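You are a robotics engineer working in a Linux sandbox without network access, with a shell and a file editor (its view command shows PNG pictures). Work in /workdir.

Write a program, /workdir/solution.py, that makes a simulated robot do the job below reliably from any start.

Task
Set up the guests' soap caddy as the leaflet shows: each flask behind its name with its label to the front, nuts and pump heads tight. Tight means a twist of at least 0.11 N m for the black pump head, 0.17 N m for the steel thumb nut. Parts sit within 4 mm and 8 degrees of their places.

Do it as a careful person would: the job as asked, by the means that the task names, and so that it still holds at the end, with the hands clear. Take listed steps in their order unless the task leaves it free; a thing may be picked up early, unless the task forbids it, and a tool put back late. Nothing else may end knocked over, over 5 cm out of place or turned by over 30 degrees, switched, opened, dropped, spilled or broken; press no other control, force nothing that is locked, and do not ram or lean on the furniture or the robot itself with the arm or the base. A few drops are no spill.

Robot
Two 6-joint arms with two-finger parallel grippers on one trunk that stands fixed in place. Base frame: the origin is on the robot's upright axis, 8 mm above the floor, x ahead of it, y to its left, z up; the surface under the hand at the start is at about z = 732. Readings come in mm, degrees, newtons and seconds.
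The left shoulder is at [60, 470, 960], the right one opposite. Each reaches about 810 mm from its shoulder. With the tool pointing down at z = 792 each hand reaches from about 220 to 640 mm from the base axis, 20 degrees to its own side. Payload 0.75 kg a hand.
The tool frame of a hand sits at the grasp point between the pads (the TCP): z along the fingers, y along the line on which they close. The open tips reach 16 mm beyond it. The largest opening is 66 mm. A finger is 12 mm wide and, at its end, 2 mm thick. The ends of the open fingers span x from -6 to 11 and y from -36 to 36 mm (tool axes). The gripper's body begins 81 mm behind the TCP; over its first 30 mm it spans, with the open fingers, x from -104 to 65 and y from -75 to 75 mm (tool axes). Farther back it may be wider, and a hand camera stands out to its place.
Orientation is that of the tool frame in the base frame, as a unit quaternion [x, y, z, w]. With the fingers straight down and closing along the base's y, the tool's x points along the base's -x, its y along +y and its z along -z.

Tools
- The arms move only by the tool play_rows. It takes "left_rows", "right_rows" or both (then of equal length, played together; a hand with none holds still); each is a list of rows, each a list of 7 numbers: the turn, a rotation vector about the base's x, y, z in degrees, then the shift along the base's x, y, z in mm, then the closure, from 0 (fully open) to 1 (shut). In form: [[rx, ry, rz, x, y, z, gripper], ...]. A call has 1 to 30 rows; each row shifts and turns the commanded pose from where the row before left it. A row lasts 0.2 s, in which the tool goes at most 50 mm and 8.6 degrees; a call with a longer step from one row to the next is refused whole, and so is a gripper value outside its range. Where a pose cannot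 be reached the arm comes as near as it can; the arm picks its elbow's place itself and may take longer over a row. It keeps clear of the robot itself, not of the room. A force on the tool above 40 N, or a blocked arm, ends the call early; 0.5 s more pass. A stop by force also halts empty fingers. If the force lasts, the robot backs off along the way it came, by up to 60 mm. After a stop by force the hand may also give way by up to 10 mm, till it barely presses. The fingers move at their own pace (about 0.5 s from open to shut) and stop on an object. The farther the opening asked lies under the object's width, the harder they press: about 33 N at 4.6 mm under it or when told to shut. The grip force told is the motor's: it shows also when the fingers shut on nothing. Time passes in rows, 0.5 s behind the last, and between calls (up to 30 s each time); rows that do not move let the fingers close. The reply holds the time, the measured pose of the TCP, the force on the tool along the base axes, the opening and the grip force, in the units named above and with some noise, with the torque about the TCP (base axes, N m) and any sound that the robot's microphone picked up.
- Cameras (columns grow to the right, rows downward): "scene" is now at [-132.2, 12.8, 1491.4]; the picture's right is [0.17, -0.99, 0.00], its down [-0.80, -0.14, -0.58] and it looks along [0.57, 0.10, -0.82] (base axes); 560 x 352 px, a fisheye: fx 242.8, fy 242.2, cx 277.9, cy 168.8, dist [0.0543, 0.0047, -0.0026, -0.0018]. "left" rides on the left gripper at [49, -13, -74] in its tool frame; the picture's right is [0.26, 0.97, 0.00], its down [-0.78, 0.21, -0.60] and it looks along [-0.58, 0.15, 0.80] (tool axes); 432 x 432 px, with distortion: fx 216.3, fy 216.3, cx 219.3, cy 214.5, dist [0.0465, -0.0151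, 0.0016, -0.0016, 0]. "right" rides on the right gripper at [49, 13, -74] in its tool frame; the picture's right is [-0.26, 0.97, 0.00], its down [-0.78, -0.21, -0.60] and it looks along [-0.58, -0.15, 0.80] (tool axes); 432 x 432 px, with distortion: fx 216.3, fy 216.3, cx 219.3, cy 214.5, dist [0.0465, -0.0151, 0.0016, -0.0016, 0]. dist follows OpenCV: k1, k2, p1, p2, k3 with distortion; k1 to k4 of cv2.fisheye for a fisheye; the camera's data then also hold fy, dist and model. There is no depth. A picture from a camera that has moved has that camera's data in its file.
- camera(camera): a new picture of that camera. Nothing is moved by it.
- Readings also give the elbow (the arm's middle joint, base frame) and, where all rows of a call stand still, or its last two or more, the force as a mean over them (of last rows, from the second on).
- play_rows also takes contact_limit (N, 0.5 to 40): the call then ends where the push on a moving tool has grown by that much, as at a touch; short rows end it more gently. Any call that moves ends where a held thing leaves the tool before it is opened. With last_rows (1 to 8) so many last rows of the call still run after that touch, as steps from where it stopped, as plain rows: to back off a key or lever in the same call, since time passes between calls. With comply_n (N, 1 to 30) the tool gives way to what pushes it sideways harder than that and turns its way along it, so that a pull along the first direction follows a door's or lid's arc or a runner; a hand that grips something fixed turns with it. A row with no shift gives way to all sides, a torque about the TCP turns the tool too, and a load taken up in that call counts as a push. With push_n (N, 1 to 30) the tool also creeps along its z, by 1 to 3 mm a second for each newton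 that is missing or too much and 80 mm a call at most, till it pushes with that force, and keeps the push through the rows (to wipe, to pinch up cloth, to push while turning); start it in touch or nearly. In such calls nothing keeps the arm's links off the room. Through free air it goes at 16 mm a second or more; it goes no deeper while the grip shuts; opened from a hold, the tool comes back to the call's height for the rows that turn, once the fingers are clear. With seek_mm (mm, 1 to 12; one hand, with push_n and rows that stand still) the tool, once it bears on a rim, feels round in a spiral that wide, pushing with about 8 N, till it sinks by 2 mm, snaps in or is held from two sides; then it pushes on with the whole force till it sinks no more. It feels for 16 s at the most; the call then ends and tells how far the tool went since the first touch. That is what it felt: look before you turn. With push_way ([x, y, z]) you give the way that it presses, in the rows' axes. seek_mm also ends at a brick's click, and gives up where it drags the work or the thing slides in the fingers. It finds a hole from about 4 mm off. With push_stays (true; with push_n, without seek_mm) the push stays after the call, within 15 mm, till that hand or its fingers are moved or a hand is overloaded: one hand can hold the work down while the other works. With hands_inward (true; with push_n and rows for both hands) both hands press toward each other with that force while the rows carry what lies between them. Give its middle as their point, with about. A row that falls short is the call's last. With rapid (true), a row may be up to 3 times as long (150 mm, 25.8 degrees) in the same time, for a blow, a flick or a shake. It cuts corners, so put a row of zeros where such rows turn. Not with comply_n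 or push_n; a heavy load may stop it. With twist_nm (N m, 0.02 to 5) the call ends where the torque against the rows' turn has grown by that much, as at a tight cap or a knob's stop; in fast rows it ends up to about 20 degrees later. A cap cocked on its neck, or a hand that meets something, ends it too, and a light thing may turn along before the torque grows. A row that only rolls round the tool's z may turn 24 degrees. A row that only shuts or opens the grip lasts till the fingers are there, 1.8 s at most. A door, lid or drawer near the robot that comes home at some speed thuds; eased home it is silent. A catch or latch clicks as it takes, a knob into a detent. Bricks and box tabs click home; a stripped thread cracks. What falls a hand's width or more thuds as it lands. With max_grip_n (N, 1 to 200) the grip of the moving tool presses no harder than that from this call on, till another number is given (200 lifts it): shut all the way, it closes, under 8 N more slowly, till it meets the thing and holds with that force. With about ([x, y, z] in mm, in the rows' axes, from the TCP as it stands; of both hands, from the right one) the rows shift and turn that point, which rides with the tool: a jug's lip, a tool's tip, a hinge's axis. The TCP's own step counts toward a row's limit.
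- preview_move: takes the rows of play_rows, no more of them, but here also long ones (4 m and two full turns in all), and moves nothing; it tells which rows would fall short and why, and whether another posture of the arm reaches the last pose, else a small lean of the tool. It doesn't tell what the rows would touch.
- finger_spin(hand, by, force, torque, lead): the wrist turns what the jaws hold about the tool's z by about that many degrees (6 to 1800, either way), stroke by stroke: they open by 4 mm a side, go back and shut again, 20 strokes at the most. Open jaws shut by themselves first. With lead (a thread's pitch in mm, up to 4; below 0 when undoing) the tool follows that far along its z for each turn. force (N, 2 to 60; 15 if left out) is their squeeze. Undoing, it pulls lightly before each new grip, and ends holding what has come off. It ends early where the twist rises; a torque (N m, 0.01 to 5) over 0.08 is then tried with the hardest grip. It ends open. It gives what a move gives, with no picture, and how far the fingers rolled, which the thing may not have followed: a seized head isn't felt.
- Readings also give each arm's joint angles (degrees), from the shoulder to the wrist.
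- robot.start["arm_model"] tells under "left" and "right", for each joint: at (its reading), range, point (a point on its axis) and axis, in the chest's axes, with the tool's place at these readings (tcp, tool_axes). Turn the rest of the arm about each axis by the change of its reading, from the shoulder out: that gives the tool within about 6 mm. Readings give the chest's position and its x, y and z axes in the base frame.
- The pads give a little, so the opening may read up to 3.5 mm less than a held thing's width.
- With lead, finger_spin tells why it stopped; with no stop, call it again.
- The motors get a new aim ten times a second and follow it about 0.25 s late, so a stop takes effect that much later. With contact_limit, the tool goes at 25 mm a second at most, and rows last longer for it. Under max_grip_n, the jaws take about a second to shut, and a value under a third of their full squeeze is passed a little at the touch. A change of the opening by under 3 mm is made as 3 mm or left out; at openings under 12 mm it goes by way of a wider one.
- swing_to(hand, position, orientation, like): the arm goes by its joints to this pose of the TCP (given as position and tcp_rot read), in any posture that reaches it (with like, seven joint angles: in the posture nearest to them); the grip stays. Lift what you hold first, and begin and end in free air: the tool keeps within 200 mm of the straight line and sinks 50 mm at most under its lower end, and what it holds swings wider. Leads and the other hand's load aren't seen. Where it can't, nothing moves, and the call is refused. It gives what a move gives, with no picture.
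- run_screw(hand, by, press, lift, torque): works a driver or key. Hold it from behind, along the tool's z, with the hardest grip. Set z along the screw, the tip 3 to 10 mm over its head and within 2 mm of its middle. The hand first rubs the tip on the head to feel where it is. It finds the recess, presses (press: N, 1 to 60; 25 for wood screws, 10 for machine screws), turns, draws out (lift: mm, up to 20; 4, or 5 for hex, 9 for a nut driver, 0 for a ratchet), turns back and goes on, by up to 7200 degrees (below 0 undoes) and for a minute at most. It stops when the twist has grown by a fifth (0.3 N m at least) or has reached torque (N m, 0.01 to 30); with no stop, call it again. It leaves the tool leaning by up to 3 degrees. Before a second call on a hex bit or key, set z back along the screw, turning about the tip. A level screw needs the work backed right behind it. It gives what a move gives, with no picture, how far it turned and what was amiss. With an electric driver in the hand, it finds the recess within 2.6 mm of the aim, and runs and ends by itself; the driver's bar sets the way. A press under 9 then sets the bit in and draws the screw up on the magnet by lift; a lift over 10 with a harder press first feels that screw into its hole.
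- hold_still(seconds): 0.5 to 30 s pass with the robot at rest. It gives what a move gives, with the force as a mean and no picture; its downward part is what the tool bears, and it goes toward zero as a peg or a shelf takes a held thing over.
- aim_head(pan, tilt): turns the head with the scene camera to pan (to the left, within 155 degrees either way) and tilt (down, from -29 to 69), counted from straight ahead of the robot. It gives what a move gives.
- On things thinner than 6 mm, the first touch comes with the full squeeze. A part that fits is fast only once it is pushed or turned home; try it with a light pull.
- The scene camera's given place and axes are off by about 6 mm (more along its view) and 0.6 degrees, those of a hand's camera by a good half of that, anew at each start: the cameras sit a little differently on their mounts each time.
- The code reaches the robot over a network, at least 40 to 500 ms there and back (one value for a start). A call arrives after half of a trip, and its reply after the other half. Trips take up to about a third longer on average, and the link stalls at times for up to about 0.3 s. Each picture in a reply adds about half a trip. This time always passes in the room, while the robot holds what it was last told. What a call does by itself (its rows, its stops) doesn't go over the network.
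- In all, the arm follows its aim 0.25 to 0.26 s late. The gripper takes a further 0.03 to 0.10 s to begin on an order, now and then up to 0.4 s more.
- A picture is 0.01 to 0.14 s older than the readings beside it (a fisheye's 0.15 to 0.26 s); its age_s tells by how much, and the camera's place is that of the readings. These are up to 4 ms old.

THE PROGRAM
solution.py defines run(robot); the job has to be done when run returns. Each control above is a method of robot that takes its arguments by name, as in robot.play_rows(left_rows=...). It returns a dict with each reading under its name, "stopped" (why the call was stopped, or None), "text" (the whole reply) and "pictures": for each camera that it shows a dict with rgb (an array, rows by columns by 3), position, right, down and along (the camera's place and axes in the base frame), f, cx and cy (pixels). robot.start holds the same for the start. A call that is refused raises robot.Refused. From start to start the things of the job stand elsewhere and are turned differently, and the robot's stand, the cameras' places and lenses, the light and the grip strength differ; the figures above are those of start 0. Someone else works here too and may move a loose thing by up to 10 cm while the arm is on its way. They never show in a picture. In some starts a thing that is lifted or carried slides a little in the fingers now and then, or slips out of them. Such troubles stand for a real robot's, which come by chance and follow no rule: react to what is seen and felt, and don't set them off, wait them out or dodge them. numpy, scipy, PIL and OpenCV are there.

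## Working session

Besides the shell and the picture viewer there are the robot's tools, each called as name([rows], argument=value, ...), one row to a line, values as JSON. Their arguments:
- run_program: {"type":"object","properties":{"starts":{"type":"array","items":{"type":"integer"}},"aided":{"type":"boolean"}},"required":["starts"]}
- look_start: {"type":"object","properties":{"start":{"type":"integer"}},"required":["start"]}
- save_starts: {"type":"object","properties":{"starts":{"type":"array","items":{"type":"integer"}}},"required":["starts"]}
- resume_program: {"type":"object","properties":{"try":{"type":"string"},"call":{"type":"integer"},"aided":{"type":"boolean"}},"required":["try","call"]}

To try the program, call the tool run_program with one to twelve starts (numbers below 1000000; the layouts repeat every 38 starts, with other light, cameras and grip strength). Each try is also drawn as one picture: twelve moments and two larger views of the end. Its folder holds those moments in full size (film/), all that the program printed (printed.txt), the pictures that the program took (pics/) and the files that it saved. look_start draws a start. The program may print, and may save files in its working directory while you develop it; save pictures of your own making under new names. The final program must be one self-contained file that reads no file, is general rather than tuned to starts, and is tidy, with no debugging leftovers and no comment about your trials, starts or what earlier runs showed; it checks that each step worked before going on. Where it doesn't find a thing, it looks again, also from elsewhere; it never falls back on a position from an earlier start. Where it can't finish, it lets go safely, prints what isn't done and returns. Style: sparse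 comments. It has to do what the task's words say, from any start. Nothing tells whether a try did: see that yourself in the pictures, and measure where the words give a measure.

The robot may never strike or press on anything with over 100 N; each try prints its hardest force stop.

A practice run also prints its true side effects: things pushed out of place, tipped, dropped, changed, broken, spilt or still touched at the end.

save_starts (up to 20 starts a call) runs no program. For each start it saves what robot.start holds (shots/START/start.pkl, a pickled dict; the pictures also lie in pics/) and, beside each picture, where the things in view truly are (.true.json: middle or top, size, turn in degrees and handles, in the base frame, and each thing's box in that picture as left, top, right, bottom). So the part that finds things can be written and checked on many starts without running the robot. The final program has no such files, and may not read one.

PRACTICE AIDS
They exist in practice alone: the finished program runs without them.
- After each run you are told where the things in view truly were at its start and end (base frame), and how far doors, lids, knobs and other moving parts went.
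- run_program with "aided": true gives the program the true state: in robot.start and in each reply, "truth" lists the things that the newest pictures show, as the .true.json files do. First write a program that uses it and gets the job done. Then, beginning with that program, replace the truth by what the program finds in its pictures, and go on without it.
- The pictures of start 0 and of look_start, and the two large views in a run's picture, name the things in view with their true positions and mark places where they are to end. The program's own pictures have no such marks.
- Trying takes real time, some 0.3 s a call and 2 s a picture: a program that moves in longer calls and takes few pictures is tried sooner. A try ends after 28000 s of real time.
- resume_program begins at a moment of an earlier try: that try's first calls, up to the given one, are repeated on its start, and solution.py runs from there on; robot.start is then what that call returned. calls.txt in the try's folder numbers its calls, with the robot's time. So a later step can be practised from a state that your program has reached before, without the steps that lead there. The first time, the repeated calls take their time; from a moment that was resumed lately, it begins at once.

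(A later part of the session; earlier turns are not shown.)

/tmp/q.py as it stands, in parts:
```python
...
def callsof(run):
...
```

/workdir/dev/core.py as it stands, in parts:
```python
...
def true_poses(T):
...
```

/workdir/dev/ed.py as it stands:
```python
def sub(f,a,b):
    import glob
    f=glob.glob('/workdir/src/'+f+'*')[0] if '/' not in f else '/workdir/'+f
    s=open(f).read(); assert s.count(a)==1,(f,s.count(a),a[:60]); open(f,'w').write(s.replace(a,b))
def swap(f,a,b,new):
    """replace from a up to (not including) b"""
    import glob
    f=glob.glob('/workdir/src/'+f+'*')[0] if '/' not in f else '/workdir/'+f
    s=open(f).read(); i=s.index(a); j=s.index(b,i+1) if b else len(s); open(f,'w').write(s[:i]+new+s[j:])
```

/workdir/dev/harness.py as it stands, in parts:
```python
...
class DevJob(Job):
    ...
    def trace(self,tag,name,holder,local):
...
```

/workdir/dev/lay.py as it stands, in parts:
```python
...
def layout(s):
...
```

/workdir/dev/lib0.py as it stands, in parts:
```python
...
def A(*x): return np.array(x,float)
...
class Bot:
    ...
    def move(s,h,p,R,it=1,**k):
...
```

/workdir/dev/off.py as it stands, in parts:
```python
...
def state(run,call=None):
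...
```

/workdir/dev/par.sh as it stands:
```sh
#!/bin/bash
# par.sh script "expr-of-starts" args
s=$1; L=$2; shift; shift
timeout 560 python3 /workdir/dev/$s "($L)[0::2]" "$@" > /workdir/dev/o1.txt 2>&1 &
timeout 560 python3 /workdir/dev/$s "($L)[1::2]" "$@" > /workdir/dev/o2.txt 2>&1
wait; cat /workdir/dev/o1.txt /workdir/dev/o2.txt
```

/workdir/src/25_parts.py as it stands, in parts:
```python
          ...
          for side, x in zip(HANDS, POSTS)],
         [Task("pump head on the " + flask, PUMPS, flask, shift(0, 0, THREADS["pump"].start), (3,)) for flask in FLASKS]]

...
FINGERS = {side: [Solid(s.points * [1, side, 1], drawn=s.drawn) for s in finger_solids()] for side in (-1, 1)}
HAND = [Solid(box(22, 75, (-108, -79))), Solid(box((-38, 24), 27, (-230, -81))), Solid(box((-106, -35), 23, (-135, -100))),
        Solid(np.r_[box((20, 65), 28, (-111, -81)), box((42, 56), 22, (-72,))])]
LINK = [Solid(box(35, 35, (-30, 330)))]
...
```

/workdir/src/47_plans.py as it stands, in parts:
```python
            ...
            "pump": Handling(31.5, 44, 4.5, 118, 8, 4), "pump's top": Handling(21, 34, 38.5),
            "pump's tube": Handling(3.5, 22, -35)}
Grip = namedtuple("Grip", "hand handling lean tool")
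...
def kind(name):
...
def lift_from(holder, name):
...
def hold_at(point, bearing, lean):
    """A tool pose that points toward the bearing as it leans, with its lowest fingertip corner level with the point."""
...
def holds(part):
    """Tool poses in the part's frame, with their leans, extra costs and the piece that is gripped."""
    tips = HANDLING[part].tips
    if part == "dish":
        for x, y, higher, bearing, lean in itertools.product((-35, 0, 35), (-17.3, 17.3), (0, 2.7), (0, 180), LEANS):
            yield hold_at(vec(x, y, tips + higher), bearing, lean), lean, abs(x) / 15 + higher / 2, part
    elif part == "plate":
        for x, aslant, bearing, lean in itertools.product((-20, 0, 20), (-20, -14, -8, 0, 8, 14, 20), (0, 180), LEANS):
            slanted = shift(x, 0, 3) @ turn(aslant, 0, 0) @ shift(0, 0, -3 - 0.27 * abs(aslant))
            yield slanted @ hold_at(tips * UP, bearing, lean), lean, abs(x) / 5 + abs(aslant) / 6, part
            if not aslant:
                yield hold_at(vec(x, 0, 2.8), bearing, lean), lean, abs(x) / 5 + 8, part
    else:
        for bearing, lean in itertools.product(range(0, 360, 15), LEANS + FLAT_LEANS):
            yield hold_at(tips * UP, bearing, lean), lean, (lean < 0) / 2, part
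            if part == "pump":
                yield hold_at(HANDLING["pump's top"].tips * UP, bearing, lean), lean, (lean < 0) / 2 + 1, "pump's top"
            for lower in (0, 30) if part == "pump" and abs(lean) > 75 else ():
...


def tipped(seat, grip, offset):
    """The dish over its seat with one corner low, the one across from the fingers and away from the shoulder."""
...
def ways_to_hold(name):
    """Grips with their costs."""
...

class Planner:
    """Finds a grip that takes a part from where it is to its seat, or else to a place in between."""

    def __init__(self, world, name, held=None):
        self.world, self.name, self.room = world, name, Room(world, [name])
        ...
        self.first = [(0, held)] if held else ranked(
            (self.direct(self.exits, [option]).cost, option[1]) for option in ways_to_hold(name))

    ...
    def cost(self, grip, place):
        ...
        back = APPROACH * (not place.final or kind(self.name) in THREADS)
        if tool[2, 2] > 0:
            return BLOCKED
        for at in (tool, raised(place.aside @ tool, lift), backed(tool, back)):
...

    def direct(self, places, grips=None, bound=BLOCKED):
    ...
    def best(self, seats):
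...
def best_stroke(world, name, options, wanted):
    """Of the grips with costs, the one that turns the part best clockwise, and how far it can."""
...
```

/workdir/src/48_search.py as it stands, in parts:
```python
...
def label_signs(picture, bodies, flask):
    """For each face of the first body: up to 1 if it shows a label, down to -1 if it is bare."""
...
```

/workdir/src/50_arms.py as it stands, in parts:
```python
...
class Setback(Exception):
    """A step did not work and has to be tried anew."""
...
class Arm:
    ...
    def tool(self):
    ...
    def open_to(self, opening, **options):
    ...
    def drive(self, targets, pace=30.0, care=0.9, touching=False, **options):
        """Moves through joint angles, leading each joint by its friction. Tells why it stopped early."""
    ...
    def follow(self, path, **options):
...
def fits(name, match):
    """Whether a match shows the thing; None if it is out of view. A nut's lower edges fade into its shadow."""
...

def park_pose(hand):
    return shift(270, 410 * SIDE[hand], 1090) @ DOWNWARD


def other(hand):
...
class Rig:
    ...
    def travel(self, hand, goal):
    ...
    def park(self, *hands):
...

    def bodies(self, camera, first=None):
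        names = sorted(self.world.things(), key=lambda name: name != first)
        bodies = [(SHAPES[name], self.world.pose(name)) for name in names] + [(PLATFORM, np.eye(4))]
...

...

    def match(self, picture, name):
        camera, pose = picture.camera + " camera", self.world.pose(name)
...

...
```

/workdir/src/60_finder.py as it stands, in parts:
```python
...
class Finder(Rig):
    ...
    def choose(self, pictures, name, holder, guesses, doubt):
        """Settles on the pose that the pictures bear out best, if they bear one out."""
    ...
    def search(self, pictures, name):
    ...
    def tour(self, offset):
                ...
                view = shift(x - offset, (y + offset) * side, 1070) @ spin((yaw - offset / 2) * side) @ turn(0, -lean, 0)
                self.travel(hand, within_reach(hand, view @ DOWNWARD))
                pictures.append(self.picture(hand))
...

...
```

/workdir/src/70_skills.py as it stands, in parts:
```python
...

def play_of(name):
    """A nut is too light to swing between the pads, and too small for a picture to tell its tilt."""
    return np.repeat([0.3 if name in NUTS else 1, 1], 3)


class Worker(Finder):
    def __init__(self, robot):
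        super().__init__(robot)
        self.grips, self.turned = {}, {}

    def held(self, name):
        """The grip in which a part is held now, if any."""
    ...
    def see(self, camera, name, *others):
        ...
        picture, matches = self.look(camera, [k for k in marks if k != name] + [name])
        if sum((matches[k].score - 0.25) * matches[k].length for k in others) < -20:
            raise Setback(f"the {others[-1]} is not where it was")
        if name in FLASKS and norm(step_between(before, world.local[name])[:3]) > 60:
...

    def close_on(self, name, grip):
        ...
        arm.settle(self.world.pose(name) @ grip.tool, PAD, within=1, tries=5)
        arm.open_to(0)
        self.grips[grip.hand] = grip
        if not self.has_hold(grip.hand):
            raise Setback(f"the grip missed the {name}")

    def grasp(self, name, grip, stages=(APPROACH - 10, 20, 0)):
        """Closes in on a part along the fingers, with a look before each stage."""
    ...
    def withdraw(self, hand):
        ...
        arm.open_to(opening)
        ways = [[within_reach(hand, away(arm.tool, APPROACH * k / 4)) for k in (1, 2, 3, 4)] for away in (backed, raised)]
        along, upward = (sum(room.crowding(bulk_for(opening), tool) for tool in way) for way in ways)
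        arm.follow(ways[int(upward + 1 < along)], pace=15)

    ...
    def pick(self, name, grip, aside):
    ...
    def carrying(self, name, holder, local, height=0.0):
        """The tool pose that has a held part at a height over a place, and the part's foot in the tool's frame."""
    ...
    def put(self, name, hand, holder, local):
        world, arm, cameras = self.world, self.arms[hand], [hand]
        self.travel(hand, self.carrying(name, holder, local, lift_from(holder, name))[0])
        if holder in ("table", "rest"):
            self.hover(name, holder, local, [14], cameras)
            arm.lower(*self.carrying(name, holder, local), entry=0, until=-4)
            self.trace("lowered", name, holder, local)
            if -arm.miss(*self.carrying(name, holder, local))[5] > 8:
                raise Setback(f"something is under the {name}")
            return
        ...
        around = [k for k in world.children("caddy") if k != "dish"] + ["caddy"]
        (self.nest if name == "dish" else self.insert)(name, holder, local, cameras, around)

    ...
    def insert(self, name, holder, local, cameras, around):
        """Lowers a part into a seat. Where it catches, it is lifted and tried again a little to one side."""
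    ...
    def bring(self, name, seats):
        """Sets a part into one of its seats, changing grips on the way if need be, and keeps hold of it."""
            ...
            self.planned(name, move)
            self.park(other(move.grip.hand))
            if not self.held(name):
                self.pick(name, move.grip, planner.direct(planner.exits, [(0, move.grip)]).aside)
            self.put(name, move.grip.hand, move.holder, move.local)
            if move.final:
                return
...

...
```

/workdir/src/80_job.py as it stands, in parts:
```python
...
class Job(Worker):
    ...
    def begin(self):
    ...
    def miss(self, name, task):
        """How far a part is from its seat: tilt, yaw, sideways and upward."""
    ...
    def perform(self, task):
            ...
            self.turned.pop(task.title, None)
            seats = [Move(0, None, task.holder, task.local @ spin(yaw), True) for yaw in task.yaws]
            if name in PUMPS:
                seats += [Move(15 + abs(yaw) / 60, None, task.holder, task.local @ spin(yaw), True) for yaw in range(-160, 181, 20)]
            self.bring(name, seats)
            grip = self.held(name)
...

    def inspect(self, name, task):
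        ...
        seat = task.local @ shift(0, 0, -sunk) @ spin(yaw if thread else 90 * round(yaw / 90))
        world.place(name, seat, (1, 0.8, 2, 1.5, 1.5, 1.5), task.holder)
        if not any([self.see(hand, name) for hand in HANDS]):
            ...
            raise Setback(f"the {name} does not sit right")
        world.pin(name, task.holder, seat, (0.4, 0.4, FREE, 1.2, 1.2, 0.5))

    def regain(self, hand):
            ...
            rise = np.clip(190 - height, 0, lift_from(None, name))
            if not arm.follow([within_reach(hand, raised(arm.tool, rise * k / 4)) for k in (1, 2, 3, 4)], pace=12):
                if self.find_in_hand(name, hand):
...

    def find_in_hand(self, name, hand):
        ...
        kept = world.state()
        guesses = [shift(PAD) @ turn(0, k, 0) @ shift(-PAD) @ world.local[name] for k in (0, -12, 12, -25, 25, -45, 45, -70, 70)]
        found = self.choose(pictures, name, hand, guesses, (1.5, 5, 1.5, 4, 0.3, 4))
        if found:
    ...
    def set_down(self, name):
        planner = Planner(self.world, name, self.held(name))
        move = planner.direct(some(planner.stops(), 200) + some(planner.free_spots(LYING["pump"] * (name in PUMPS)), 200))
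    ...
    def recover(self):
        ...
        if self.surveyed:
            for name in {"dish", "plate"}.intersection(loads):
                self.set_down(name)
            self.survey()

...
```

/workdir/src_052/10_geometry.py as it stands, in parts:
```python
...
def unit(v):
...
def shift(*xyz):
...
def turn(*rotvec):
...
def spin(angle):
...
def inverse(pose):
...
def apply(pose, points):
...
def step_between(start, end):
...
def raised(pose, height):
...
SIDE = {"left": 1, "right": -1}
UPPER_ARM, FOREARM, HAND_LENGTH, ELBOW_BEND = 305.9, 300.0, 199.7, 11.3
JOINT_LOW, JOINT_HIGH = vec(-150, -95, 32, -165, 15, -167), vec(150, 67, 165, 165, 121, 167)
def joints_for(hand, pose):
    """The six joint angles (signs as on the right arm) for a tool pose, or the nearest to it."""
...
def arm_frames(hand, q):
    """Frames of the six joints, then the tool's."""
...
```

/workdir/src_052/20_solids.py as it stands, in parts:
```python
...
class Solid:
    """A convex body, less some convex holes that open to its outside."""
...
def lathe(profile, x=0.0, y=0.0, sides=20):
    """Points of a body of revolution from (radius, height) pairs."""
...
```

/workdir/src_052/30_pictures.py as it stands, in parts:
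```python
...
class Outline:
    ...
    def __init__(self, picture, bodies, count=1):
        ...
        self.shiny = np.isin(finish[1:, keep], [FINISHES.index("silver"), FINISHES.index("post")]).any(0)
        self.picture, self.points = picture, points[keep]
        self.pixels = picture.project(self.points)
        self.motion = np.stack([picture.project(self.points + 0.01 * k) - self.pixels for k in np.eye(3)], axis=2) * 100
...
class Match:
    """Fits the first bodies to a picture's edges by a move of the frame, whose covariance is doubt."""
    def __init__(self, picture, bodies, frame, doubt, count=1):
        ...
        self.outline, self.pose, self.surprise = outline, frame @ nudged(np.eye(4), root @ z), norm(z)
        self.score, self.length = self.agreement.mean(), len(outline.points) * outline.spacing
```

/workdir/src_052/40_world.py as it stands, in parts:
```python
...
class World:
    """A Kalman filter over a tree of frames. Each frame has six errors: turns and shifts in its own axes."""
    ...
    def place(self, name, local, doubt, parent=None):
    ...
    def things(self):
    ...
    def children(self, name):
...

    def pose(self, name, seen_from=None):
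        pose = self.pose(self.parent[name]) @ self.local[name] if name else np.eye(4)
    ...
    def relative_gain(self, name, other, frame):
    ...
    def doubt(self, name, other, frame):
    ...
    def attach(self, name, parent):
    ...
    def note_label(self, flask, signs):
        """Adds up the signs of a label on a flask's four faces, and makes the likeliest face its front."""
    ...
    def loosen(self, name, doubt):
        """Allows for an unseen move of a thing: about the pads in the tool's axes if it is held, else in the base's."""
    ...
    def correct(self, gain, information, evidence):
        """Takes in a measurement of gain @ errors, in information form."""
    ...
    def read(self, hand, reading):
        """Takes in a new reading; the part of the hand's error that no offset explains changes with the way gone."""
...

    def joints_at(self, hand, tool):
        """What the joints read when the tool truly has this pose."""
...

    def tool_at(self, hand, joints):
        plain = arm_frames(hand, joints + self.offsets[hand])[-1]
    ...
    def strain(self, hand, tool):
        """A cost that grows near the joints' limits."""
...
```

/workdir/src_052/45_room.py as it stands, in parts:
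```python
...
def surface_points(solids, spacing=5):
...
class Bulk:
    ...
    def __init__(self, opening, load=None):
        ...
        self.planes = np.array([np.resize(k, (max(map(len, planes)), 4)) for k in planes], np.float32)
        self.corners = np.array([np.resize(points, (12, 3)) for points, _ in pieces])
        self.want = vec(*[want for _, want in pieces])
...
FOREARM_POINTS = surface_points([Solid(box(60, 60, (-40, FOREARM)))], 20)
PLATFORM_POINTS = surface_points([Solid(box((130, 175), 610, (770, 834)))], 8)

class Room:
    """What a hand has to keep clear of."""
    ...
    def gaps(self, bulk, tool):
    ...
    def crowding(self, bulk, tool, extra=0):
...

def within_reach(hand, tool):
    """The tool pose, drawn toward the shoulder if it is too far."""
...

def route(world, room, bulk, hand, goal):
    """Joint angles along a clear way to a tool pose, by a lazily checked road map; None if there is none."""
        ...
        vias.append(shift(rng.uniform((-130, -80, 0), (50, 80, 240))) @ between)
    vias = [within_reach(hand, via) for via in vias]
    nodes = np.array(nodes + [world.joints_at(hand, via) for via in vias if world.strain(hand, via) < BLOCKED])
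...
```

View /workdir/pics/m.png

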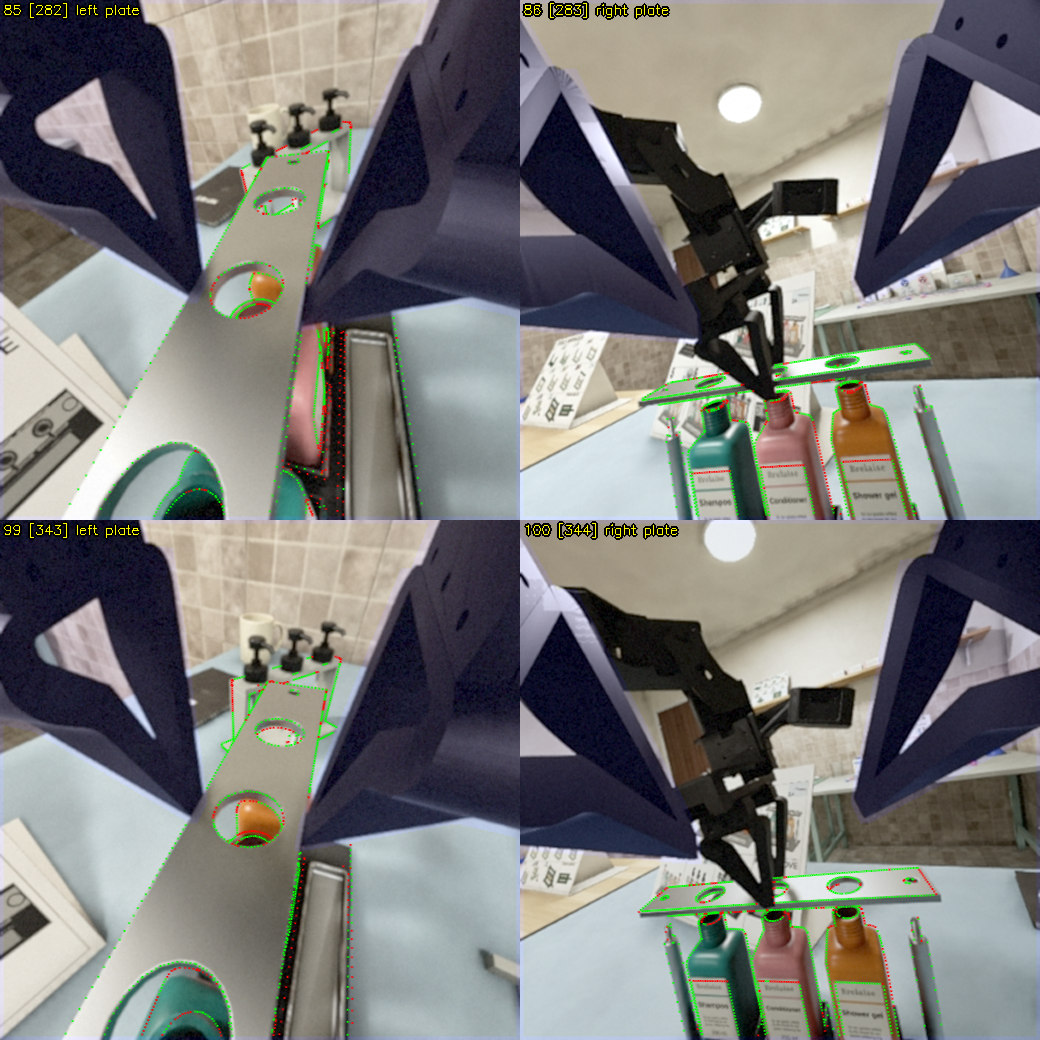

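```bash
cd /workdir; cat > solution.py <<'E'
import sys; sys.path.insert(0,'/workdir/dev')
from harness import *
import re
def run(robot):
    job=Job(robot); job.begin(); w=job.world; arm=job.arms['left']
    out=[]; room=Room(w); room.floor=0
    for bearing,lean,aslant in [(-90,0,0),(-90,0,10),(-90,0,20),(-90,0,-10),(-90,0,-20),(-90,30,0),(90,-20,0),(0,0,0),(0,-20,0),(-60,20,0),(-120,20,0),(-150,20,0)]:
        R=spin(bearing)@turn(aslant,0,0)@turn(0,-lean,0)@DOWNWARD
        top=shift(260,100,950)@R
        if w.strain('left',top)>=BLOCKED: print(bearing,lean,aslant,'blocked'); continue
        arm.drive(np.linspace(arm.joints,joints_for('left',top),12)[1:])
        cmd=arm_frames('left',arm.joints+arm.lead)[-1]; line=[]
        for x in (170,200,215,230,245,260,275):
            a=shift(x,100,900)@R
            r=robot.preview_move(left_rows=[[*map(float,step_between(cmd,a)),0.2]]+[[0,0,0,0,0,-8,0.2]]*22)
            t=r['text']; m=re.search(r'row (\d+): ([^;]*);? ?(?:short by ([\d.]+))?',t)
            if not out: print(t[:500])
            if m:
                z=900-8*(int(m[1])-1)+float(m[3] or 0); g=room.gaps(bulk_for(53),shift(x,100,z)@R)
                line.append(f'{x}:{z:.0f} g{g.min():.0f}/{g.argmin()}'+('' if 'body' in m[2] else '?'))
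            else: z=None; line.append(f'{x}:free g{min(room.gaps(bulk_for(53),shift(x,100,z)@R).min() for z in range(724,900,8)):.0f}')
            out.append((bearing,lean,aslant,x,z,t))
        print(bearing,lean,aslant,*line)
    pickle.dump(out,open('probe.pkl','wb'))
E
cd dev; cat > q2.py <<'E'
from q import *
w=state('054_start393',208); C=callsof('054_start393')
for n in (220,):
    r=C[n][3]; t=shift(r['left_position'])@turn(Rotation.from_quat(r['left_tcp_rot']).as_rotvec(degrees=True)); print(t.round(2).tolist(), Room(w,['plate','rest']).gaps(bulk_for(53),t),Room(w,['plate','rest']).gaps(bulk_for(53),C[n][4]['left']))
for n in (270,):
    r=C[n][3]; t=shift(r['left_position'])@turn(Rotation.from_quat(r['left_tcp_rot']).as_rotvec(degrees=True)); print(t.round(2).tolist(), Room(w,['plate','rest']).gaps(bulk_for(53),t),Room(w,['plate','rest']).gaps(bulk_for(53),C[n][4]['left']))
E
python3 q2.py
```

```text
[[0.03, 1.0, -0.08, 226.7], [1.0, -0.03, 0.06, 41.6], [0.06, -0.08, -1.0, 793.8], [0.0, 0.0, 0.0, 1.0]] [39.4 39.9 40.  40.  13.9  3.2  2.8 39.3 40.  40. ] [40.  40.  40.  40.  13.7  6.6  8.5 39.6 40.  40. ]
[[-0.07, -0.98, -0.18, 223.4], [-0.97, 0.03, 0.23, 46.1], [-0.22, 0.19, -0.96, 759.9], [0.0, 0.0, 0.0, 1.0]] [ 7.3 30.2 38.4 29.   0.8 11.9 40.  11.5  3.4  3.7] [14.  32.  40.  34.6  2.3 13.2 40.  11.6  4.6  6. ]
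```

run_program(starts=[393], aided=true)

```text
start 393: the program ran to its end; ended at 67 s after 104 calls; force stops 0; side effects: none; picture: runs/055_start393/film.png
truly, at the start (base frame, mm): black bottle caddy middle [399.0, 27.0, 812.0], turned -78.0 degrees; steel drip dish middle [256.0, 316.0, 746.0], turned 53.0 degrees; teal shampoo flask middle [496.0, 320.0, 810.0], turned -84.0 degrees; pink conditioner flask middle [378.0, 357.0, 810.0], turned -107.0 degrees; orange shower gel flask middle [488.0, 243.0, 810.0], turned -109.0 degrees; silver lock plate middle [217.0, 39.0, 756.0], turned -89.0 degrees; steel thumb nut middle [388.0, -282.0, 747.0], turned 7.0 degrees; steel thumb nut middle [297.0, -264.0, 747.0], turned -62.0 degrees; black pump head middle [533.0, -207.0, 828.0], turned -115.0 degrees; black pump head middle [507.0, -263.0, 828.0], turned -115.0 degrees; black pump head middle [480.0, -320.0, 828.0], turned -115.0 degrees; grey drying stand middle [513.0, -266.0, 796.0], turned -115.0 degrees; grey plate rest middle [217.0, 39.0, 746.0], turned -89.0 degrees
truly, at the end (base frame, mm): black bottle caddy middle [399.0, 27.0, 812.0], turned -78.0 degrees; steel drip dish middle [256.0, 316.0, 746.0], turned 53.0 degrees; teal shampoo flask middle [496.0, 320.0, 810.0], turned -84.0 degrees; pink conditioner flask middle [378.0, 357.0, 810.0], turned -107.0 degrees; orange shower gel flask middle [488.0, 243.0, 810.0], turned -109.0 degrees; silver lock plate middle [217.0, 39.0, 756.0], turned -89.0 degrees; steel thumb nut middle [388.0, -282.0, 747.0], turned 7.0 degrees; steel thumb nut middle [297.0, -264.0, 747.0], turned -62.0 degrees; black pump head middle [533.0, -207.0, 828.0], turned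 -115.0 degrees; black pump head middle [507.0, -263.0, 828.0], turned -115.0 degrees; black pump head middle [480.0, -320.0, 828.0], turned -115.0 degrees; grey plate rest middle [217.0, 39.0, 746.0], turned -89.0 degrees; grey drying stand middle [513.0, -266.0, 796.0], turned -115.0 degrees
left hand would fall short: row 8, 9, 10, 11, 12, 13, 14, 15, 16, 17, 18, 19, 20, 21, 22, 23 (row 8: the arm would meet the robot's body; short by 7.0 mm and 0.0 degrees; no clear posture reaches the last pose from here)
-90 0 0 170:851 g3/4 200:851 g1/4 215:842 g8/4 230:809 g9/5 245:761 g6/0 260:free g10 275:free g25
-90 0 10 170:861 g6/4 200:861 g6/4 215:850 g11/4 230:828 g11/5 245:795 g9/6 260:779 g9/0 275:free g6
-90 0 20 170:867 g8/4 200:867 g8/4 215:854 g11/5 230:838 g11/5 245:820 g10/6 260:796 g9/0 275:786 g3/0
-90 0 -10 170:845 g2/4 200:845 g0/4 215:844 g9/4 230:750 g6/0 245:free g9 260:free g22 275:free g34
-90 0 -20 170:840 g1/4 200:840 g0/4 215:838 g8/4 230:free g9 245:free g21 260:free g40 275:free g40
-90 30 0 170:858 g7/4 200:858 g5/4 215:851 g9/4 230:825 g10/5 245:782 g6/0 260:free g10 275:free g25
90 -20 0 170:851 g2/7 200:851 g3/7 215:841 g7/8 230:814 g7/8 245:771 g4/0 260:free g10 275:free g25
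0 0 0 170:852 g2/7 200:793 g3/6 215:764 g2/3 230:764 g2/3 245:free g5 260:free g20 275:free g35
0 -20 0 170:852 g4/7 200:750 g2/3 215:free g6 230:free g20 245:free g34 260:free g40 275:free g40
-60 20 0 170:858 g6/4 200:858 g5/4 215:848 g8/4 230:828 g7/5 245:808 g8/6 260:774 g6/0 275:free g5
-120 20 0 170:854 g3/4 200:854 g3/4 215:836 g7/4 230:794 g8/5 245:free g6 260:free g17 275:free g26
-150 20 0 170:854 g3/4 200:849 g4/4 215:free g5 230:free g12 245:free g18 260:free g22 275:free g26
```

```bash
cd /workdir/dev; ls -t *.py | head -24 | tr '\n' ' '; ls ../shots | wc -l; cat t_plan.py
```

```text
q2.py q.py t_nut.py t_slip3.py e5.py t_f2.py off.py e4.py t_jump.py t_slip2.py t_slip.py harness.py e3.py t_dish2.py e2.py t_noz.py e1.py t_mnt.py t_tone.py t_dish.py t_tau.py x_tight3.py x_tight2.py x_tight.py 140
from core import *
from lay import layout
def mkworld(s):
    w=World(); P=true_poses([t for t in layout(s) if not t['tilt']]); z=P['caddy'][2,3]; w.local['table']=shift(0,0,z)
    for k,p in P.items(): w.place(k,shift(0,0,-z)@p,(.05,.05,2,4,4,.1),'table')
    return w
if __name__=='__main__':
  for s in eval(sys.argv[1]):
    w=mkworld(s); C=w.pose('caddy'); out=[]; t0=time.time()
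    def go(name,locs,tag):
        if name not in w.local: return
        pl=Planner(w,name); places=lambda g:[C@l for l in locs]
        c,g,_=pl.direct(places); t=''
        if c>6:
            stops=free_spots(w,name) if name!='plate' else [(0,w.pose('rest')@shift(0,y,14)) for y in(-16,16)]
            c2,g2,_=pl.by_way_of(stops,places)
            if c2+3<c: c,g,t=c2,g2,'*'
        out.append(f'{tag}{t}:{g.hand[0]}{g.lean}/{c:.0f}' if g else f'{tag}:NONE{len(pl.first)}'); w.place(name,locs[0],np.ones(6),'caddy')
    go('dish',[shift(0,-31.1,8)@spin(y) for y in(0,180)],'D')
    for f,x in list(zip(FLASKS,SLOTS))[::-1]: go(f,[shift(x,ROW,8)],f[0])
    go('plate',[shift(0,ROW,POST_TOP)@spin(y) for y in(0,180)],'PL')
    for n,x,z in [(NUTS[0],-112,137),(NUTS[1],112,137),(PUMPS[1],0,138),(PUMPS[0],-62,138),(PUMPS[2],62,138)]:
        S=plan_strokes(w,n,apply(C,(x,ROW,z))); 
        out.append(f'{kind(n)[0]}{x}:'+','.join(f'{k.hand[0]}{k.lean}/{k.first-k.last:.0f}' for h in HANDS for k in [k for k in S if k.hand==h][:1])); w.place(n,shift(x,ROW,z),np.ones(6),'caddy')
    print(s,' '.join(out),f'{time.time()-t0:.0f}s',flush=True)
```

```bash
cd /workdir/dev; cat lay.py; ls t_plan*; cat t_plan2.py 2>/dev/null; python3 - <<'E'
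from core import *
from lay import layout
o=[]
for s in range(38):
    L=layout(s); p=[t for t in L if 'lock' in t['name']][0]; c=[t for t in L if 'bottle caddy' in t['name']][0]
    o.append(f"{s}:{p['centre'][0]:.0f},{p['centre'][1]:.0f},{p['centre'][2]:.0f}/{p['yaw']:.0f}")
print(' '.join(o))
E
```

```text
import json,pickle,numpy as np,cv2
def layout(s):
    T={}
    for c in ['scene','left','right']:
        for t in json.load(open(f'/workdir/shots/{s}/pics/000_{c}.true.json'))['things']:
            T[(t['name'],tuple(t['centre']))]=t
    return list(T.values())
if __name__=='__main__':
    print(layout(0)[0]); print(set(t['name'] for s in range(38) for t in layout(s)))
    ims=[]
    k=.25
    f=lambda x,y:(int((600-y)*k),int((800-x)*k))
    for s in range(38):
        im=np.full((200,300,3),255,np.uint8)
        for sg in(-1,1): cv2.circle(im,f(60,470*sg),int(592*k),(200,200,200))
        cv2.line(im,f(145,600),f(145,-600),(100,100,100))
        for t in layout(s):
            n=t['name']; c=t['centre']; a=np.radians(t['yaw']); R=np.array([[np.cos(a),-np.sin(a)],[np.sin(a),np.cos(a)]])
            P=np.array([[-1,-1],[1,-1],[1,1],[-1,1]])*np.array(t['size'][:2])/2@R.T+c[:2]
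            col=(160,160,0) if 'teal' in n else (200,100,255) if 'pink' in n else (0,140,255) if 'orange' in n else (0,0,0) if 'black' in n else (255,0,0) if 'steel' in n else (0,160,0)
            cv2.polylines(im,[np.array([f(*p) for p in P])],True,col)
            if 'flask' in n or 'bottle' in n: cv2.line(im,f(*P[0]),f(*P[1]),(0,0,255),1)
            if 'bottle' in n:
                for x in(-112,-62,0,62,112): cv2.circle(im,f(*(R@[x,25]+c[:2])),2,(0,0,0),-1)
        cv2.putText(im,str(s),(3,14),0,.5,(0,0,255)); cv2.rectangle(im,(0,0),(299,199),(0,0,0)); ims.append(im)
    ims+=[ims[0]*0]*4
    cv2.imwrite('/workdir/pics/lay.png',np.vstack([np.hstack(ims[i:i+6]) for i in range(0,42,6)]))
t_plan.py
0:365,10,749/-116 1:221,-102,747/-68 2:258,136,756/-101 3:261,100,760/-74 4:251,21,760/-104 5:229,-47,750/-80 6:324,18,751/-117 7:324,141,750/-77 8:298,-32,766/-76 9:251,-107,748/-97 10:252,69,763/-103 11:252,153,756/-101 12:296,-131,750/-70 13:217,39,747/-89 14:306,151,752/-78 15:342,-21,755/-81 16:267,98,766/-87 17:276,-78,760/-92 18:324,-25,747/-122 19:322,-14,747/-101 20:312,97,756/-76 21:338,-10,752/-79 22:346,45,753/-99 23:232,103,752/-80 24:290,-15,762/-89 25:346,10,763/-75 26:283,-35,761/-83 27:382,23,762/-79 28:287,26,752/-69 29:330,27,760/-79 30:355,-118,759/-92 31:253,46,750/-77 32:285,89,750/-69 33:247,-15,760/-75 34:239,15,754/-93 35:362,15,756/-93 36:271,5,754/-73 37:288,-57,759/-94
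```

```bash
cd /workdir; cp -r src src_054; cd dev; cat > e1.py <<'E'
from ed import *
# wrist, platform
sub('25','''HAND = [Solid(box(22, 75, (-108, -79))), Solid(box((-38, 24), 27, (-230, -81))), Solid(box((-106, -35), 23, (-135, -100))),
        Solid(np.r_[box((20, 65), 28, (-111, -81)), box((42, 56), 22, (-72,))])]''','''HAND = [Solid(box(22, 75, (-108, -79))), Solid(box((-38, 24), 27, (-130, -81))),
        Solid(lathe([(44, -230), (44, -128)], sides=8)), Solid(box((-106, -35), 23, (-135, -100))),
        Solid(np.r_[box((20, 65), 28, (-111, -81)), box((42, 56), 22, (-72,))])]''')
sub('45','np.resize(points, (12, 3))','np.resize(points, (16, 3))')
sub('45','''PLATFORM_POINTS = surface_points([Solid(box((130, 175), 610, (770, 834)))], 8)''','''# The edge of the robot's own platform, with the distance that the arms keep from it.
PLATFORM_POINTS = surface_points([Solid(box((130, 184), 610, (765, 842)))], 8)''')
swap('45','def within_reach','def route','')
sub('45','vias = [within_reach(hand, via) for via in vias]','vias = [world.within_reach(hand, via) for via in vias]')
swap('40','    def joints_at','    def tool_at','''    def unbent(self, hand, tool):
        return shift(SHOULDER[hand]) @ inverse(self.local[hand + " shoulder"]) @ tool @ inverse(self.local[hand])

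    def joints_at(self, hand, tool):
        """What the joints read when the tool truly has this pose."""
        return joints_for(hand, self.unbent(hand, tool)) - self.offsets[hand]

    def within_reach(self, hand, tool, span=584):
        """The tool pose, drawn toward the shoulder if the wrist is too far from it."""
        wrist = apply(self.unbent(hand, tool), -HAND_LENGTH * UP) - SHOULDER[hand]
        excess = norm(wrist[:2]) - np.sqrt(max(span ** 2 - wrist[2] ** 2, 1))
        return shift(*(-max(excess, 0) * unit(wrist[:2])), 0) @ tool

''')
sub('60','self.travel(hand, within_reach(hand, view @ DOWNWARD))','self.travel(hand, self.world.within_reach(hand, view @ DOWNWARD))')
sub('80','arm.follow([within_reach(hand, raised(arm.tool, rise * k / 4))','arm.follow([world.within_reach(hand, raised(arm.tool, rise * k / 4), FULL_SPAN)')
sub('10','UPPER_ARM, FOREARM, HAND_LENGTH, ELBOW_BEND = 305.9, 300.0, 199.7, 11.3','UPPER_ARM, FOREARM, FULL_SPAN, HAND_LENGTH, ELBOW_BEND = 305.9, 300.0, 602, 199.7, 11.3')
sub('70','''        ways = [[within_reach(hand, away(arm.tool, APPROACH * k / 4)) for k in (1, 2, 3, 4)] for away in (backed, raised)]
        along, upward = (sum(room.crowding(bulk_for(opening), tool) for tool in way) for way in ways)
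        arm.follow(ways[int(upward + 1 < along)], pace=15)''','''        ways = [[self.world.within_reach(hand, away(arm.tool, APPROACH * k / 4), FULL_SPAN) for k in (1, 2, 3, 4)]
                for away in (backed, raised)]
        along, upward = (sum(room.crowding(bulk_for(opening), tool) for tool in way) for way in ways)
        if stopped := arm.follow(ways[int(upward + 1 < along)], pace=15):
            raise Setback(stopped)''')
# web grip
sub('47','''            "pump's tube": Handling(3.5, 22, -35)}''','''            "pump's tube": Handling(3.5, 22, -35), "plate's holes": Handling(37, 56, 0)}''')
sub('47','''                yield hold_at(vec(x, 0, 2.8), bearing, lean), lean, abs(x) / 5 + 8, part
''','''                yield hold_at(vec(x, 0, 2.8), bearing, lean), lean, abs(x) / 5 + 4, part
        for x, height, bearing, lean in itertools.product((-31, 31), (-1, 2.8), (90, 270), (0, 10, -10, 20, -20, 30, -30)):
            yield hold_at(vec(x, 0, height), bearing, lean), lean, 2 + height / 2 + abs(lean) / 15, "plate's holes"
''')
sub('47','''        if tool[2, 2] > 0:
''','''        if tool[2, 2] > 0 or place.final and grip.handling == HANDLING["plate's holes"]:
''')
sub('47','''    def __init__(self, world, name, held=None):''','''    def __init__(self, world, name, held=None, shunned=()):''')
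sub('47','''            (self.direct(self.exits, [option]).cost, option[1]) for option in ways_to_hold(name))''','''            (self.direct(self.exits, [(cost + shunned.count(grip[:3]), grip)]).cost, grip)
            for cost, grip in ways_to_hold(name))''')
sub('70','self.grips, self.turned = {}, {}','self.grips, self.turned, self.shunned = {}, {}, []')
sub('70','planner = Planner(self.world, name, self.held(name))','planner = Planner(self.world, name, self.held(name), self.shunned)')
sub('70','''            self.park(other(move.grip.hand))
            if not self.held(name):
                self.pick(name, move.grip, planner.direct(planner.exits, [(0, move.grip)]).aside)
            self.put(name, move.grip.hand, move.holder, move.local)
''','''            self.shunned.append(move.grip[:3])
            self.park(other(move.grip.hand))
            if not self.held(name):
                self.pick(name, move.grip, planner.direct(planner.exits, [(0, move.grip)]).aside)
            self.put(name, move.grip.hand, move.holder, move.local)
            self.shunned.pop()
''')
# dish travel
sub('70','''        self.travel(hand, self.carrying(name, holder, local, lift_from(holder, name))[0])
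''','''        dipped = name == "dish" and holder == "caddy"
        start = local @ tipped(world.pose(holder) @ local, self.held(name), 0) if dipped else local
        self.travel(hand, self.carrying(name, holder, start, lift_from(holder, name))[0])
''')
sub('70','(self.nest if name == "dish" else self.insert)','(self.nest if dipped else self.insert)')
# faint edges
sub('30','''        self.picture, self.points = picture, points[keep]
''','''        self.worth = np.where(np.maximum(before[:, 1], after[:, 1]) > FINISH["black top"][1], 1, 0.3)
        self.picture, self.points = picture, points[keep]
''')
sub('30','self.score, self.length = self.agreement.mean(), len(outline.points) * outline.spacing','self.score = np.average(self.agreement, weights=outline.worth)\n        self.length = outline.worth.sum() * outline.spacing')
# family tracking
sub('40','''    def pose(self, name''','''    def family(self, name):
        return [name] + [thing for child in self.children(name) for thing in self.family(child)]

    def pose(self, name''')
sub('50','''    def bodies(self, camera, first=None):
        names = sorted(self.world.things(), key=lambda name: name != first)''','''    def bodies(self, camera, *first):
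        names = sorted(self.world.things(), key=lambda name: name not in first)''')
swap('50','    def match(self, picture, name):',None,'''    def match(self, picture, name, *borne):
        camera, pose = picture.camera + " camera", self.world.pose(name)
        picture.pose, doubt = self.world.pose(camera), self.world.doubt(name, camera, pose)
        return Match(picture, self.bodies(picture.camera, name, *borne), pose, doubt, 1 + len(borne))

    def accept(self, picture, name, match, weight=1):
        camera = picture.camera + " camera"
        gain = self.world.relative_gain(name, camera, self.world.pose(name))
        self.world.correct(gain, weight * match.information, weight * match.evidence)
        picture.pose = self.world.pose(camera)

    def match_leniently(self, picture, name, *borne):
        """Allows for a slip or a nudge if that makes a thing fit much better."""
        world, match = self.world, self.match(picture, name, *borne)
        if match.length > 20 and match.score < 0.6 and world.parent[name] in ("table", "rest", *HANDS):
            covariance = world.covariance.copy()
            slip = (2, 7, 1, 2, 0.3, 1.5) if name in ("dish", "plate") else vec(2, 9, 2, 5, 0.3, 6) * play_of(name)
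            world.loosen(name, slip if world.parent[name] in HANDS else (0, 0, 4, 7, 7, 0))
            second = self.match(picture, name, *borne)
            if second.score > max(match.score + 0.15, 0.45) and second.length > 0.7 * match.length:
                return second
            world.covariance = covariance
        return match

    def fit(self, picture, name, lenient=True):
        """Corrects a thing's pose by the picture."""
        match = (self.match_leniently if lenient else self.match)(picture, name)
        if fits(name, match):
            self.accept(picture, name, match)
            if name in FLASKS:
                self.world.note_label(name, label_signs(picture, self.bodies(picture.camera, name), name))
        return match

    def look(self, camera, names):
        """Takes a picture, finds the caddy as a whole, since any touch may drag it, and then fits each thing."""
        picture, matches = self.picture(camera), {}
        if "caddy" in self.world.local:
            whole = matches["whole"] = self.match_leniently(picture, *self.world.family("caddy"))
            if fits("caddy", whole):
                self.accept(picture, "caddy", whole, 0.05)
        return picture, matches | {name: self.fit(picture, name, lenient=name != "caddy") for name in names}
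''')
swap('70','def play_of','class Worker','')
sub('50','def park_pose','''def play_of(name):
    """A nut is too light to swing between the pads, and too small for a picture to tell its tilt."""
    return np.repeat([0.3 if name in NUTS else 1, 1], 3)


def park_pose''')
sub('70','''        if sum((matches[k].score - 0.25) * matches[k].length for k in others) < -20:
            raise Setback(f"the {others[-1]} is not where it was")''','''        if others and (matches["whole"].score - 0.25) * matches["whole"].length < -20:
            raise Setback("the caddy is not where it was")''')
sub('70','''            self.trace("lowered", name, holder, local)
            if entered:''','''            self.trace("lowered", name, holder, local)
            world.loosen("caddy", (0, 0, 0.4, 1, 1, 0))
            if entered:''')
sub('70','''        arm.open_to(0)
        self.grips[grip.hand] = grip
''','''        self.grips[grip.hand] = grip
        if norm(arm.miss(self.world.pose(name) @ grip.tool, PAD)[3:]) > 8:
            raise Setback(f"the hand does not get to the {name}")
        arm.open_to(0)
''')
# inspect
sub('80','world.place(name, seat, (1, 0.8, 2, 1.5, 1.5, 1.5), task.holder)','world.place(name, seat, (0.4, 0.4, 2, 0.5, 0.5, 1.5) if thread else (1, 0.8, 2, 1.5, 1.5, 1.5), task.holder)')
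sub('80','world.pin(name, task.holder, seat, (0.4, 0.4, FREE, 1.2, 1.2, 0.5))','play = 1.2 if name in FLASKS else 0.5\n        world.pin(name, task.holder, seat, (0.4, 0.4, FREE, play, play, 0.5))')
sub('80','''        guesses = [shift(PAD) @ turn(0, k, 0) @ shift(-PAD) @ world.local[name] for k in (0, -12, 12, -25, 25, -45, 45, -70, 70)]
        found = self.choose(pictures, name, hand, guesses, (1.5, 5, 1.5, 4, 0.3, 4))''','''        swings = (0,) if name in NUTS else (0, -12, 12, -25, 25, -45, 45, -70, 70)
        guesses = [shift(PAD) @ turn(0, swing, 0) @ shift(-PAD) @ world.local[name] for swing in swings]
        found = self.choose(pictures, name, hand, guesses, vec(1.5, 5, 1.5, 4, 0.3, 4) * play_of(name))''')
sub('80','''            for name in {"dish", "plate"}.intersection(loads):
                self.set_down(name)
''','''            for name in set(loads).difference(PUMPS):
                self.set_down(name)
''')
E
python3 e1.py
cat > t_plan2.py <<'E'
from core import *
from lay import layout
def mkworld(s,seed=0):
    w=World(); L=layout(s); P=true_poses([t for t in L if not t['tilt']]); z=P['caddy'][2,3]; w.local['table']=shift(0,0,z); rng=np.random.default_rng(s+seed)
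    for h in HANDS: w.offsets[h]=rng.normal(size=6)*ARM_DOUBT[:6]; w.read(h,park_pose(h))
    if 'stand' in P: P['stand']=P['stand']
    for k,p in P.items(): w.place(k,shift(0,0,-z)@p,(.05,.05,2,4,4,.1),'table')
    for k in PUMPS:
        if k in P and 'stand' in P: w.attach(k,'stand')
    w.table_edge=np.float32([[130,-700],[130,700],[900,700],[900,-700]]).reshape(-1,1,2)
    return w
class J(Job):
    def __init__(self,w): self.world=w; self.done={}; self.setbacks=Counter(); self.turned={}; self.grips={}
def simulate(w,only=None,verbose=False):
    j=J(w); out=[]
    for step in STEPS:
        while waiting:=[t for t in step if t.title not in j.done]:
            task=min(waiting,key=j.precedence); names=[k for k in task.parts if k not in j.done.values()]; known=[k for k in names if k in w.local]
            name=min(known,key=lambda k:j.miss(k,task)[2]) if known else names[0]; txt=[]; worst=0
            if known and (not only or kind(name) in only):
                for _ in range(4):
                    pl=Planner(w,name); m=pl.best(seats_of(task))
                    if not m.grip: txt.append(f'NONE{len(pl.first)}'); worst=99; break
                    txt.append(f'{m.grip.hand[0]}{m.grip.lean}w{m.grip.handling.width:.0f}{m.holder[0]}/{m.cost:.0f}'); w.place(name,m.local,np.ones(6),m.holder); worst=max(worst,m.cost)
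                    if m.final: break
                else: txt.append('LOOP'); worst=99
            w.place(name,task.local,np.ones(6),task.holder)
            if kind(name) in THREADS and (not only or kind(name) in only):
                options=[(c,g._replace(tool=raised(g.tool,1.5))) for c,g in ways_to_hold(name) if 0<=g.lean<55]; A=[]
                for yaw in (0,100,220) if name in PUMPS else (0,):
                    w.place(name,task.local@shift(0,0,-6)@spin(yaw),np.ones(6),task.holder); g,a=best_stroke(w,name,options,700); A.append(a)
                txt.append(f'S{g.hand[0]}{g.lean}:{min(A):.0f}'); worst=max(worst,99*(min(A)<40))
                w.place(name,task.local@shift(0,0,-6),np.ones(6),task.holder)
            if worst>7 or verbose: out.append(task.title.replace('pump head on the ','P')[:5]+' '+','.join(txt))
            j.done[task.title]=name
    return out
if __name__=='__main__':
    for s in eval(sys.argv[1]):
        t0=time.time(); w=mkworld(s); p=w.pose('plate')[:2,3]; out=simulate(w,sys.argv[2:])
        if out: print(s,s%38,p.round(),' | '.join(out),f'{time.time()-t0:.0f}s',flush=True)
E
cat > e2.py <<'E'
from ed import *
sub('80','''            seats = [Move(0, None, task.holder, task.local @ spin(yaw), True) for yaw in task.yaws]
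            if name in PUMPS:
                seats += [Move(15 + abs(yaw) / 60, None, task.holder, task.local @ spin(yaw), True) for yaw in range(-160, 181, 20)]
            self.bring(name, seats)''','''            self.bring(name, seats_of(task))''')
sub('47','class Planner:','''def seats_of(task):
    """A pump's nozzle ends as it was set on; it faces the front as on the leaflet wherever a grip allows that."""
    yaws = [(0, yaw) for yaw in task.yaws] + [(15 + abs(k) / 60, k) for k in range(-160, 181, 20) if task.parts == PUMPS]
    return [Move(cost, None, task.holder, task.local @ spin(yaw), True) for cost, yaw in yaws]


class Planner:''')
E
python3 e2.py; python3 - <<'E'
from core import *
from lay import layout
seen={}
for s in sorted(int(k) for k in os.listdir('/workdir/shots')):
    L=layout(s); c=[t for t in L if 'bottle caddy' in t['name']][0]
    seen.setdefault((s%38,round(c['centre'][0]),round(c['centre'][1])),[]).append(s)
print(len(seen),[ (k,v) for k,v in sorted(seen.items()) if v[0]>37])
print([v[0] for v in seen.values()])
E
```

```text
51 [((0, 485, -100), [38, 114, 152, 190, 266]), ((1, 388, -112), [115, 153, 229]), ((1, 442, -67), [39, 77, 191, 267]), ((5, 492, -286), [81, 157, 195]), ((12, 481, -54), [50]), ((13, 449, 23), [51, 89, 127, 165]), ((14, 460, 53), [52]), ((16, 452, 12), [54, 130]), ((16, 452, 13), [92]), ((20, 481, 134), [58]), ((21, 448, 51), [97]), ((25, 470, 8), [63]), ((28, 473, -38), [66])]
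[0, 1, 2, 3, 4, 5, 6, 7, 8, 9, 10, 11, 12, 13, 14, 15, 16, 17, 18, 19, 20, 21, 22, 23, 24, 25, 26, 27, 28, 29, 30, 31, 32, 33, 34, 35, 36, 37, 38, 39, 50, 51, 52, 54, 58, 63, 66, 81, 92, 97, 115]
```

```bash
cd /workdir/dev; ./par.sh t_plan2.py "list(range(40))+[51,54,58,63,66,81,97,115]" | cut -c1-260
```

```text
6 6 [324.  18.] Pteal r-65w32t/9,Sl30:90 4s
20 20 [312.  97.] Ppink r70w32o/8,l30w32p/1,Sl10:90 6s
22 22 [346.  45.] Pteal r-80w21t/11,l20w32t/0,Sl0:225 7s
24 24 [290. -15.] drip  l0w2t/15,l0w2t/14,l0w2t/14,l0w2t/14,LOOP 10s
28 28 [287.  26.] Pteal r30w32o/15,l30w32t/4,l38w32t/1,Sl10:68 11s
32 32 [285.  89.] Pteal r70w32o/8,l30w32t/1,Sl0:218 6s
58 20 [312.  97.] Ppink r-80w32o/14,l30w32p/1,Sl0:225 6s
1 1 [ 221. -102.] lock  r-38w42c/12 10s
5 5 [229. -47.] lock  r0w42c/12 8s
7 7 [324. 141.] Pteal r80w21o/12,l-38w32t/2,Sl0:240 | Ppink NONE50,Sl10:75 | Poran r90w21o/7,Sl38:22 5s
13 13 [217.  39.] lock  r20w37t/20,r-30w42c/5 7s
21 21 [338. -10.] Pteal r52w21o/10,l45w32t/1,Sl38:75 9s
23 23 [232. 103.] lock  l-10w42c/8 7s
29 29 [330.  27.] Pteal r-80w21t/7,Sl10:82 7s
37 37 [288. -57.] drip  l0w2t/15,l0w2t/5,r0w2c/0 8s
115 1 [ 221. -102.] lock  r-20w42c/11 9s
```

save_starts(starts=[500,501,502,503,504,505,506,507,508,509,510,511,512,513,514,515,516,517,518,519])

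```text
shots/500: start.pkl, pics/000_scene.true.json, pics/000_right.true.json, pics/000_left.true.json
shots/501: start.pkl, pics/000_scene.true.json, pics/000_right.true.json, pics/000_left.true.json
shots/502: start.pkl, pics/000_scene.true.json, pics/000_right.true.json, pics/000_left.true.json
shots/503: start.pkl, pics/000_scene.true.json, pics/000_right.true.json, pics/000_left.true.json
shots/504: start.pkl, pics/000_scene.true.json, pics/000_right.true.json, pics/000_left.true.json
shots/505: start.pkl, pics/000_scene.true.json, pics/000_right.true.json, pics/000_left.true.json
shots/506: start.pkl, pics/000_scene.true.json, pics/000_right.true.json, pics/000_left.true.json
shots/507: start.pkl, pics/000_scene.true.json, pics/000_right.true.json, pics/000_left.true.json
shots/508: start.pkl, pics/000_scene.true.json, pics/000_right.true.json, pics/000_left.true.json
shots/509: start.pkl, pics/000_scene.true.json, pics/000_right.true.json, pics/000_left.true.json
shots/510: start.pkl, pics/000_scene.true.json, pics/000_right.true.json, pics/000_left.true.json
shots/511: start.pkl, pics/000_scene.true.json, pics/000_right.true.json, pics/000_left.true.json
shots/512: start.pkl, pics/000_scene.true.json, pics/000_right.true.json, pics/000_left.true.json
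shots/513: start.pkl, pics/000_scene.true.json, pics/000_right.true.json, pics/000_left.true.json
shots/514: start.pkl, pics/000_scene.true.json, pics/000_right.true.json, pics/000_left.true.json
shots/515: start.pkl, pics/000_scene.true.json, pics/000_right.true.json, pics/000_left.true.json
shots/516: start.pkl, pics/000_scene.true.json, pics/000_right.true.json, pics/000_left.true.json
shots/517: start.pkl, pics/000_scene.true.json, pics/000_right.true.json, pics/000_left.true.json
shots/518: start.pkl, pics/000_scene.true.json, pics/000_right.true.json, pics/000_left.true.json
shots/519: start.pkl, pics/000_scene.true.json, pics/000_right.true.json, pics/000_left.true.json
```

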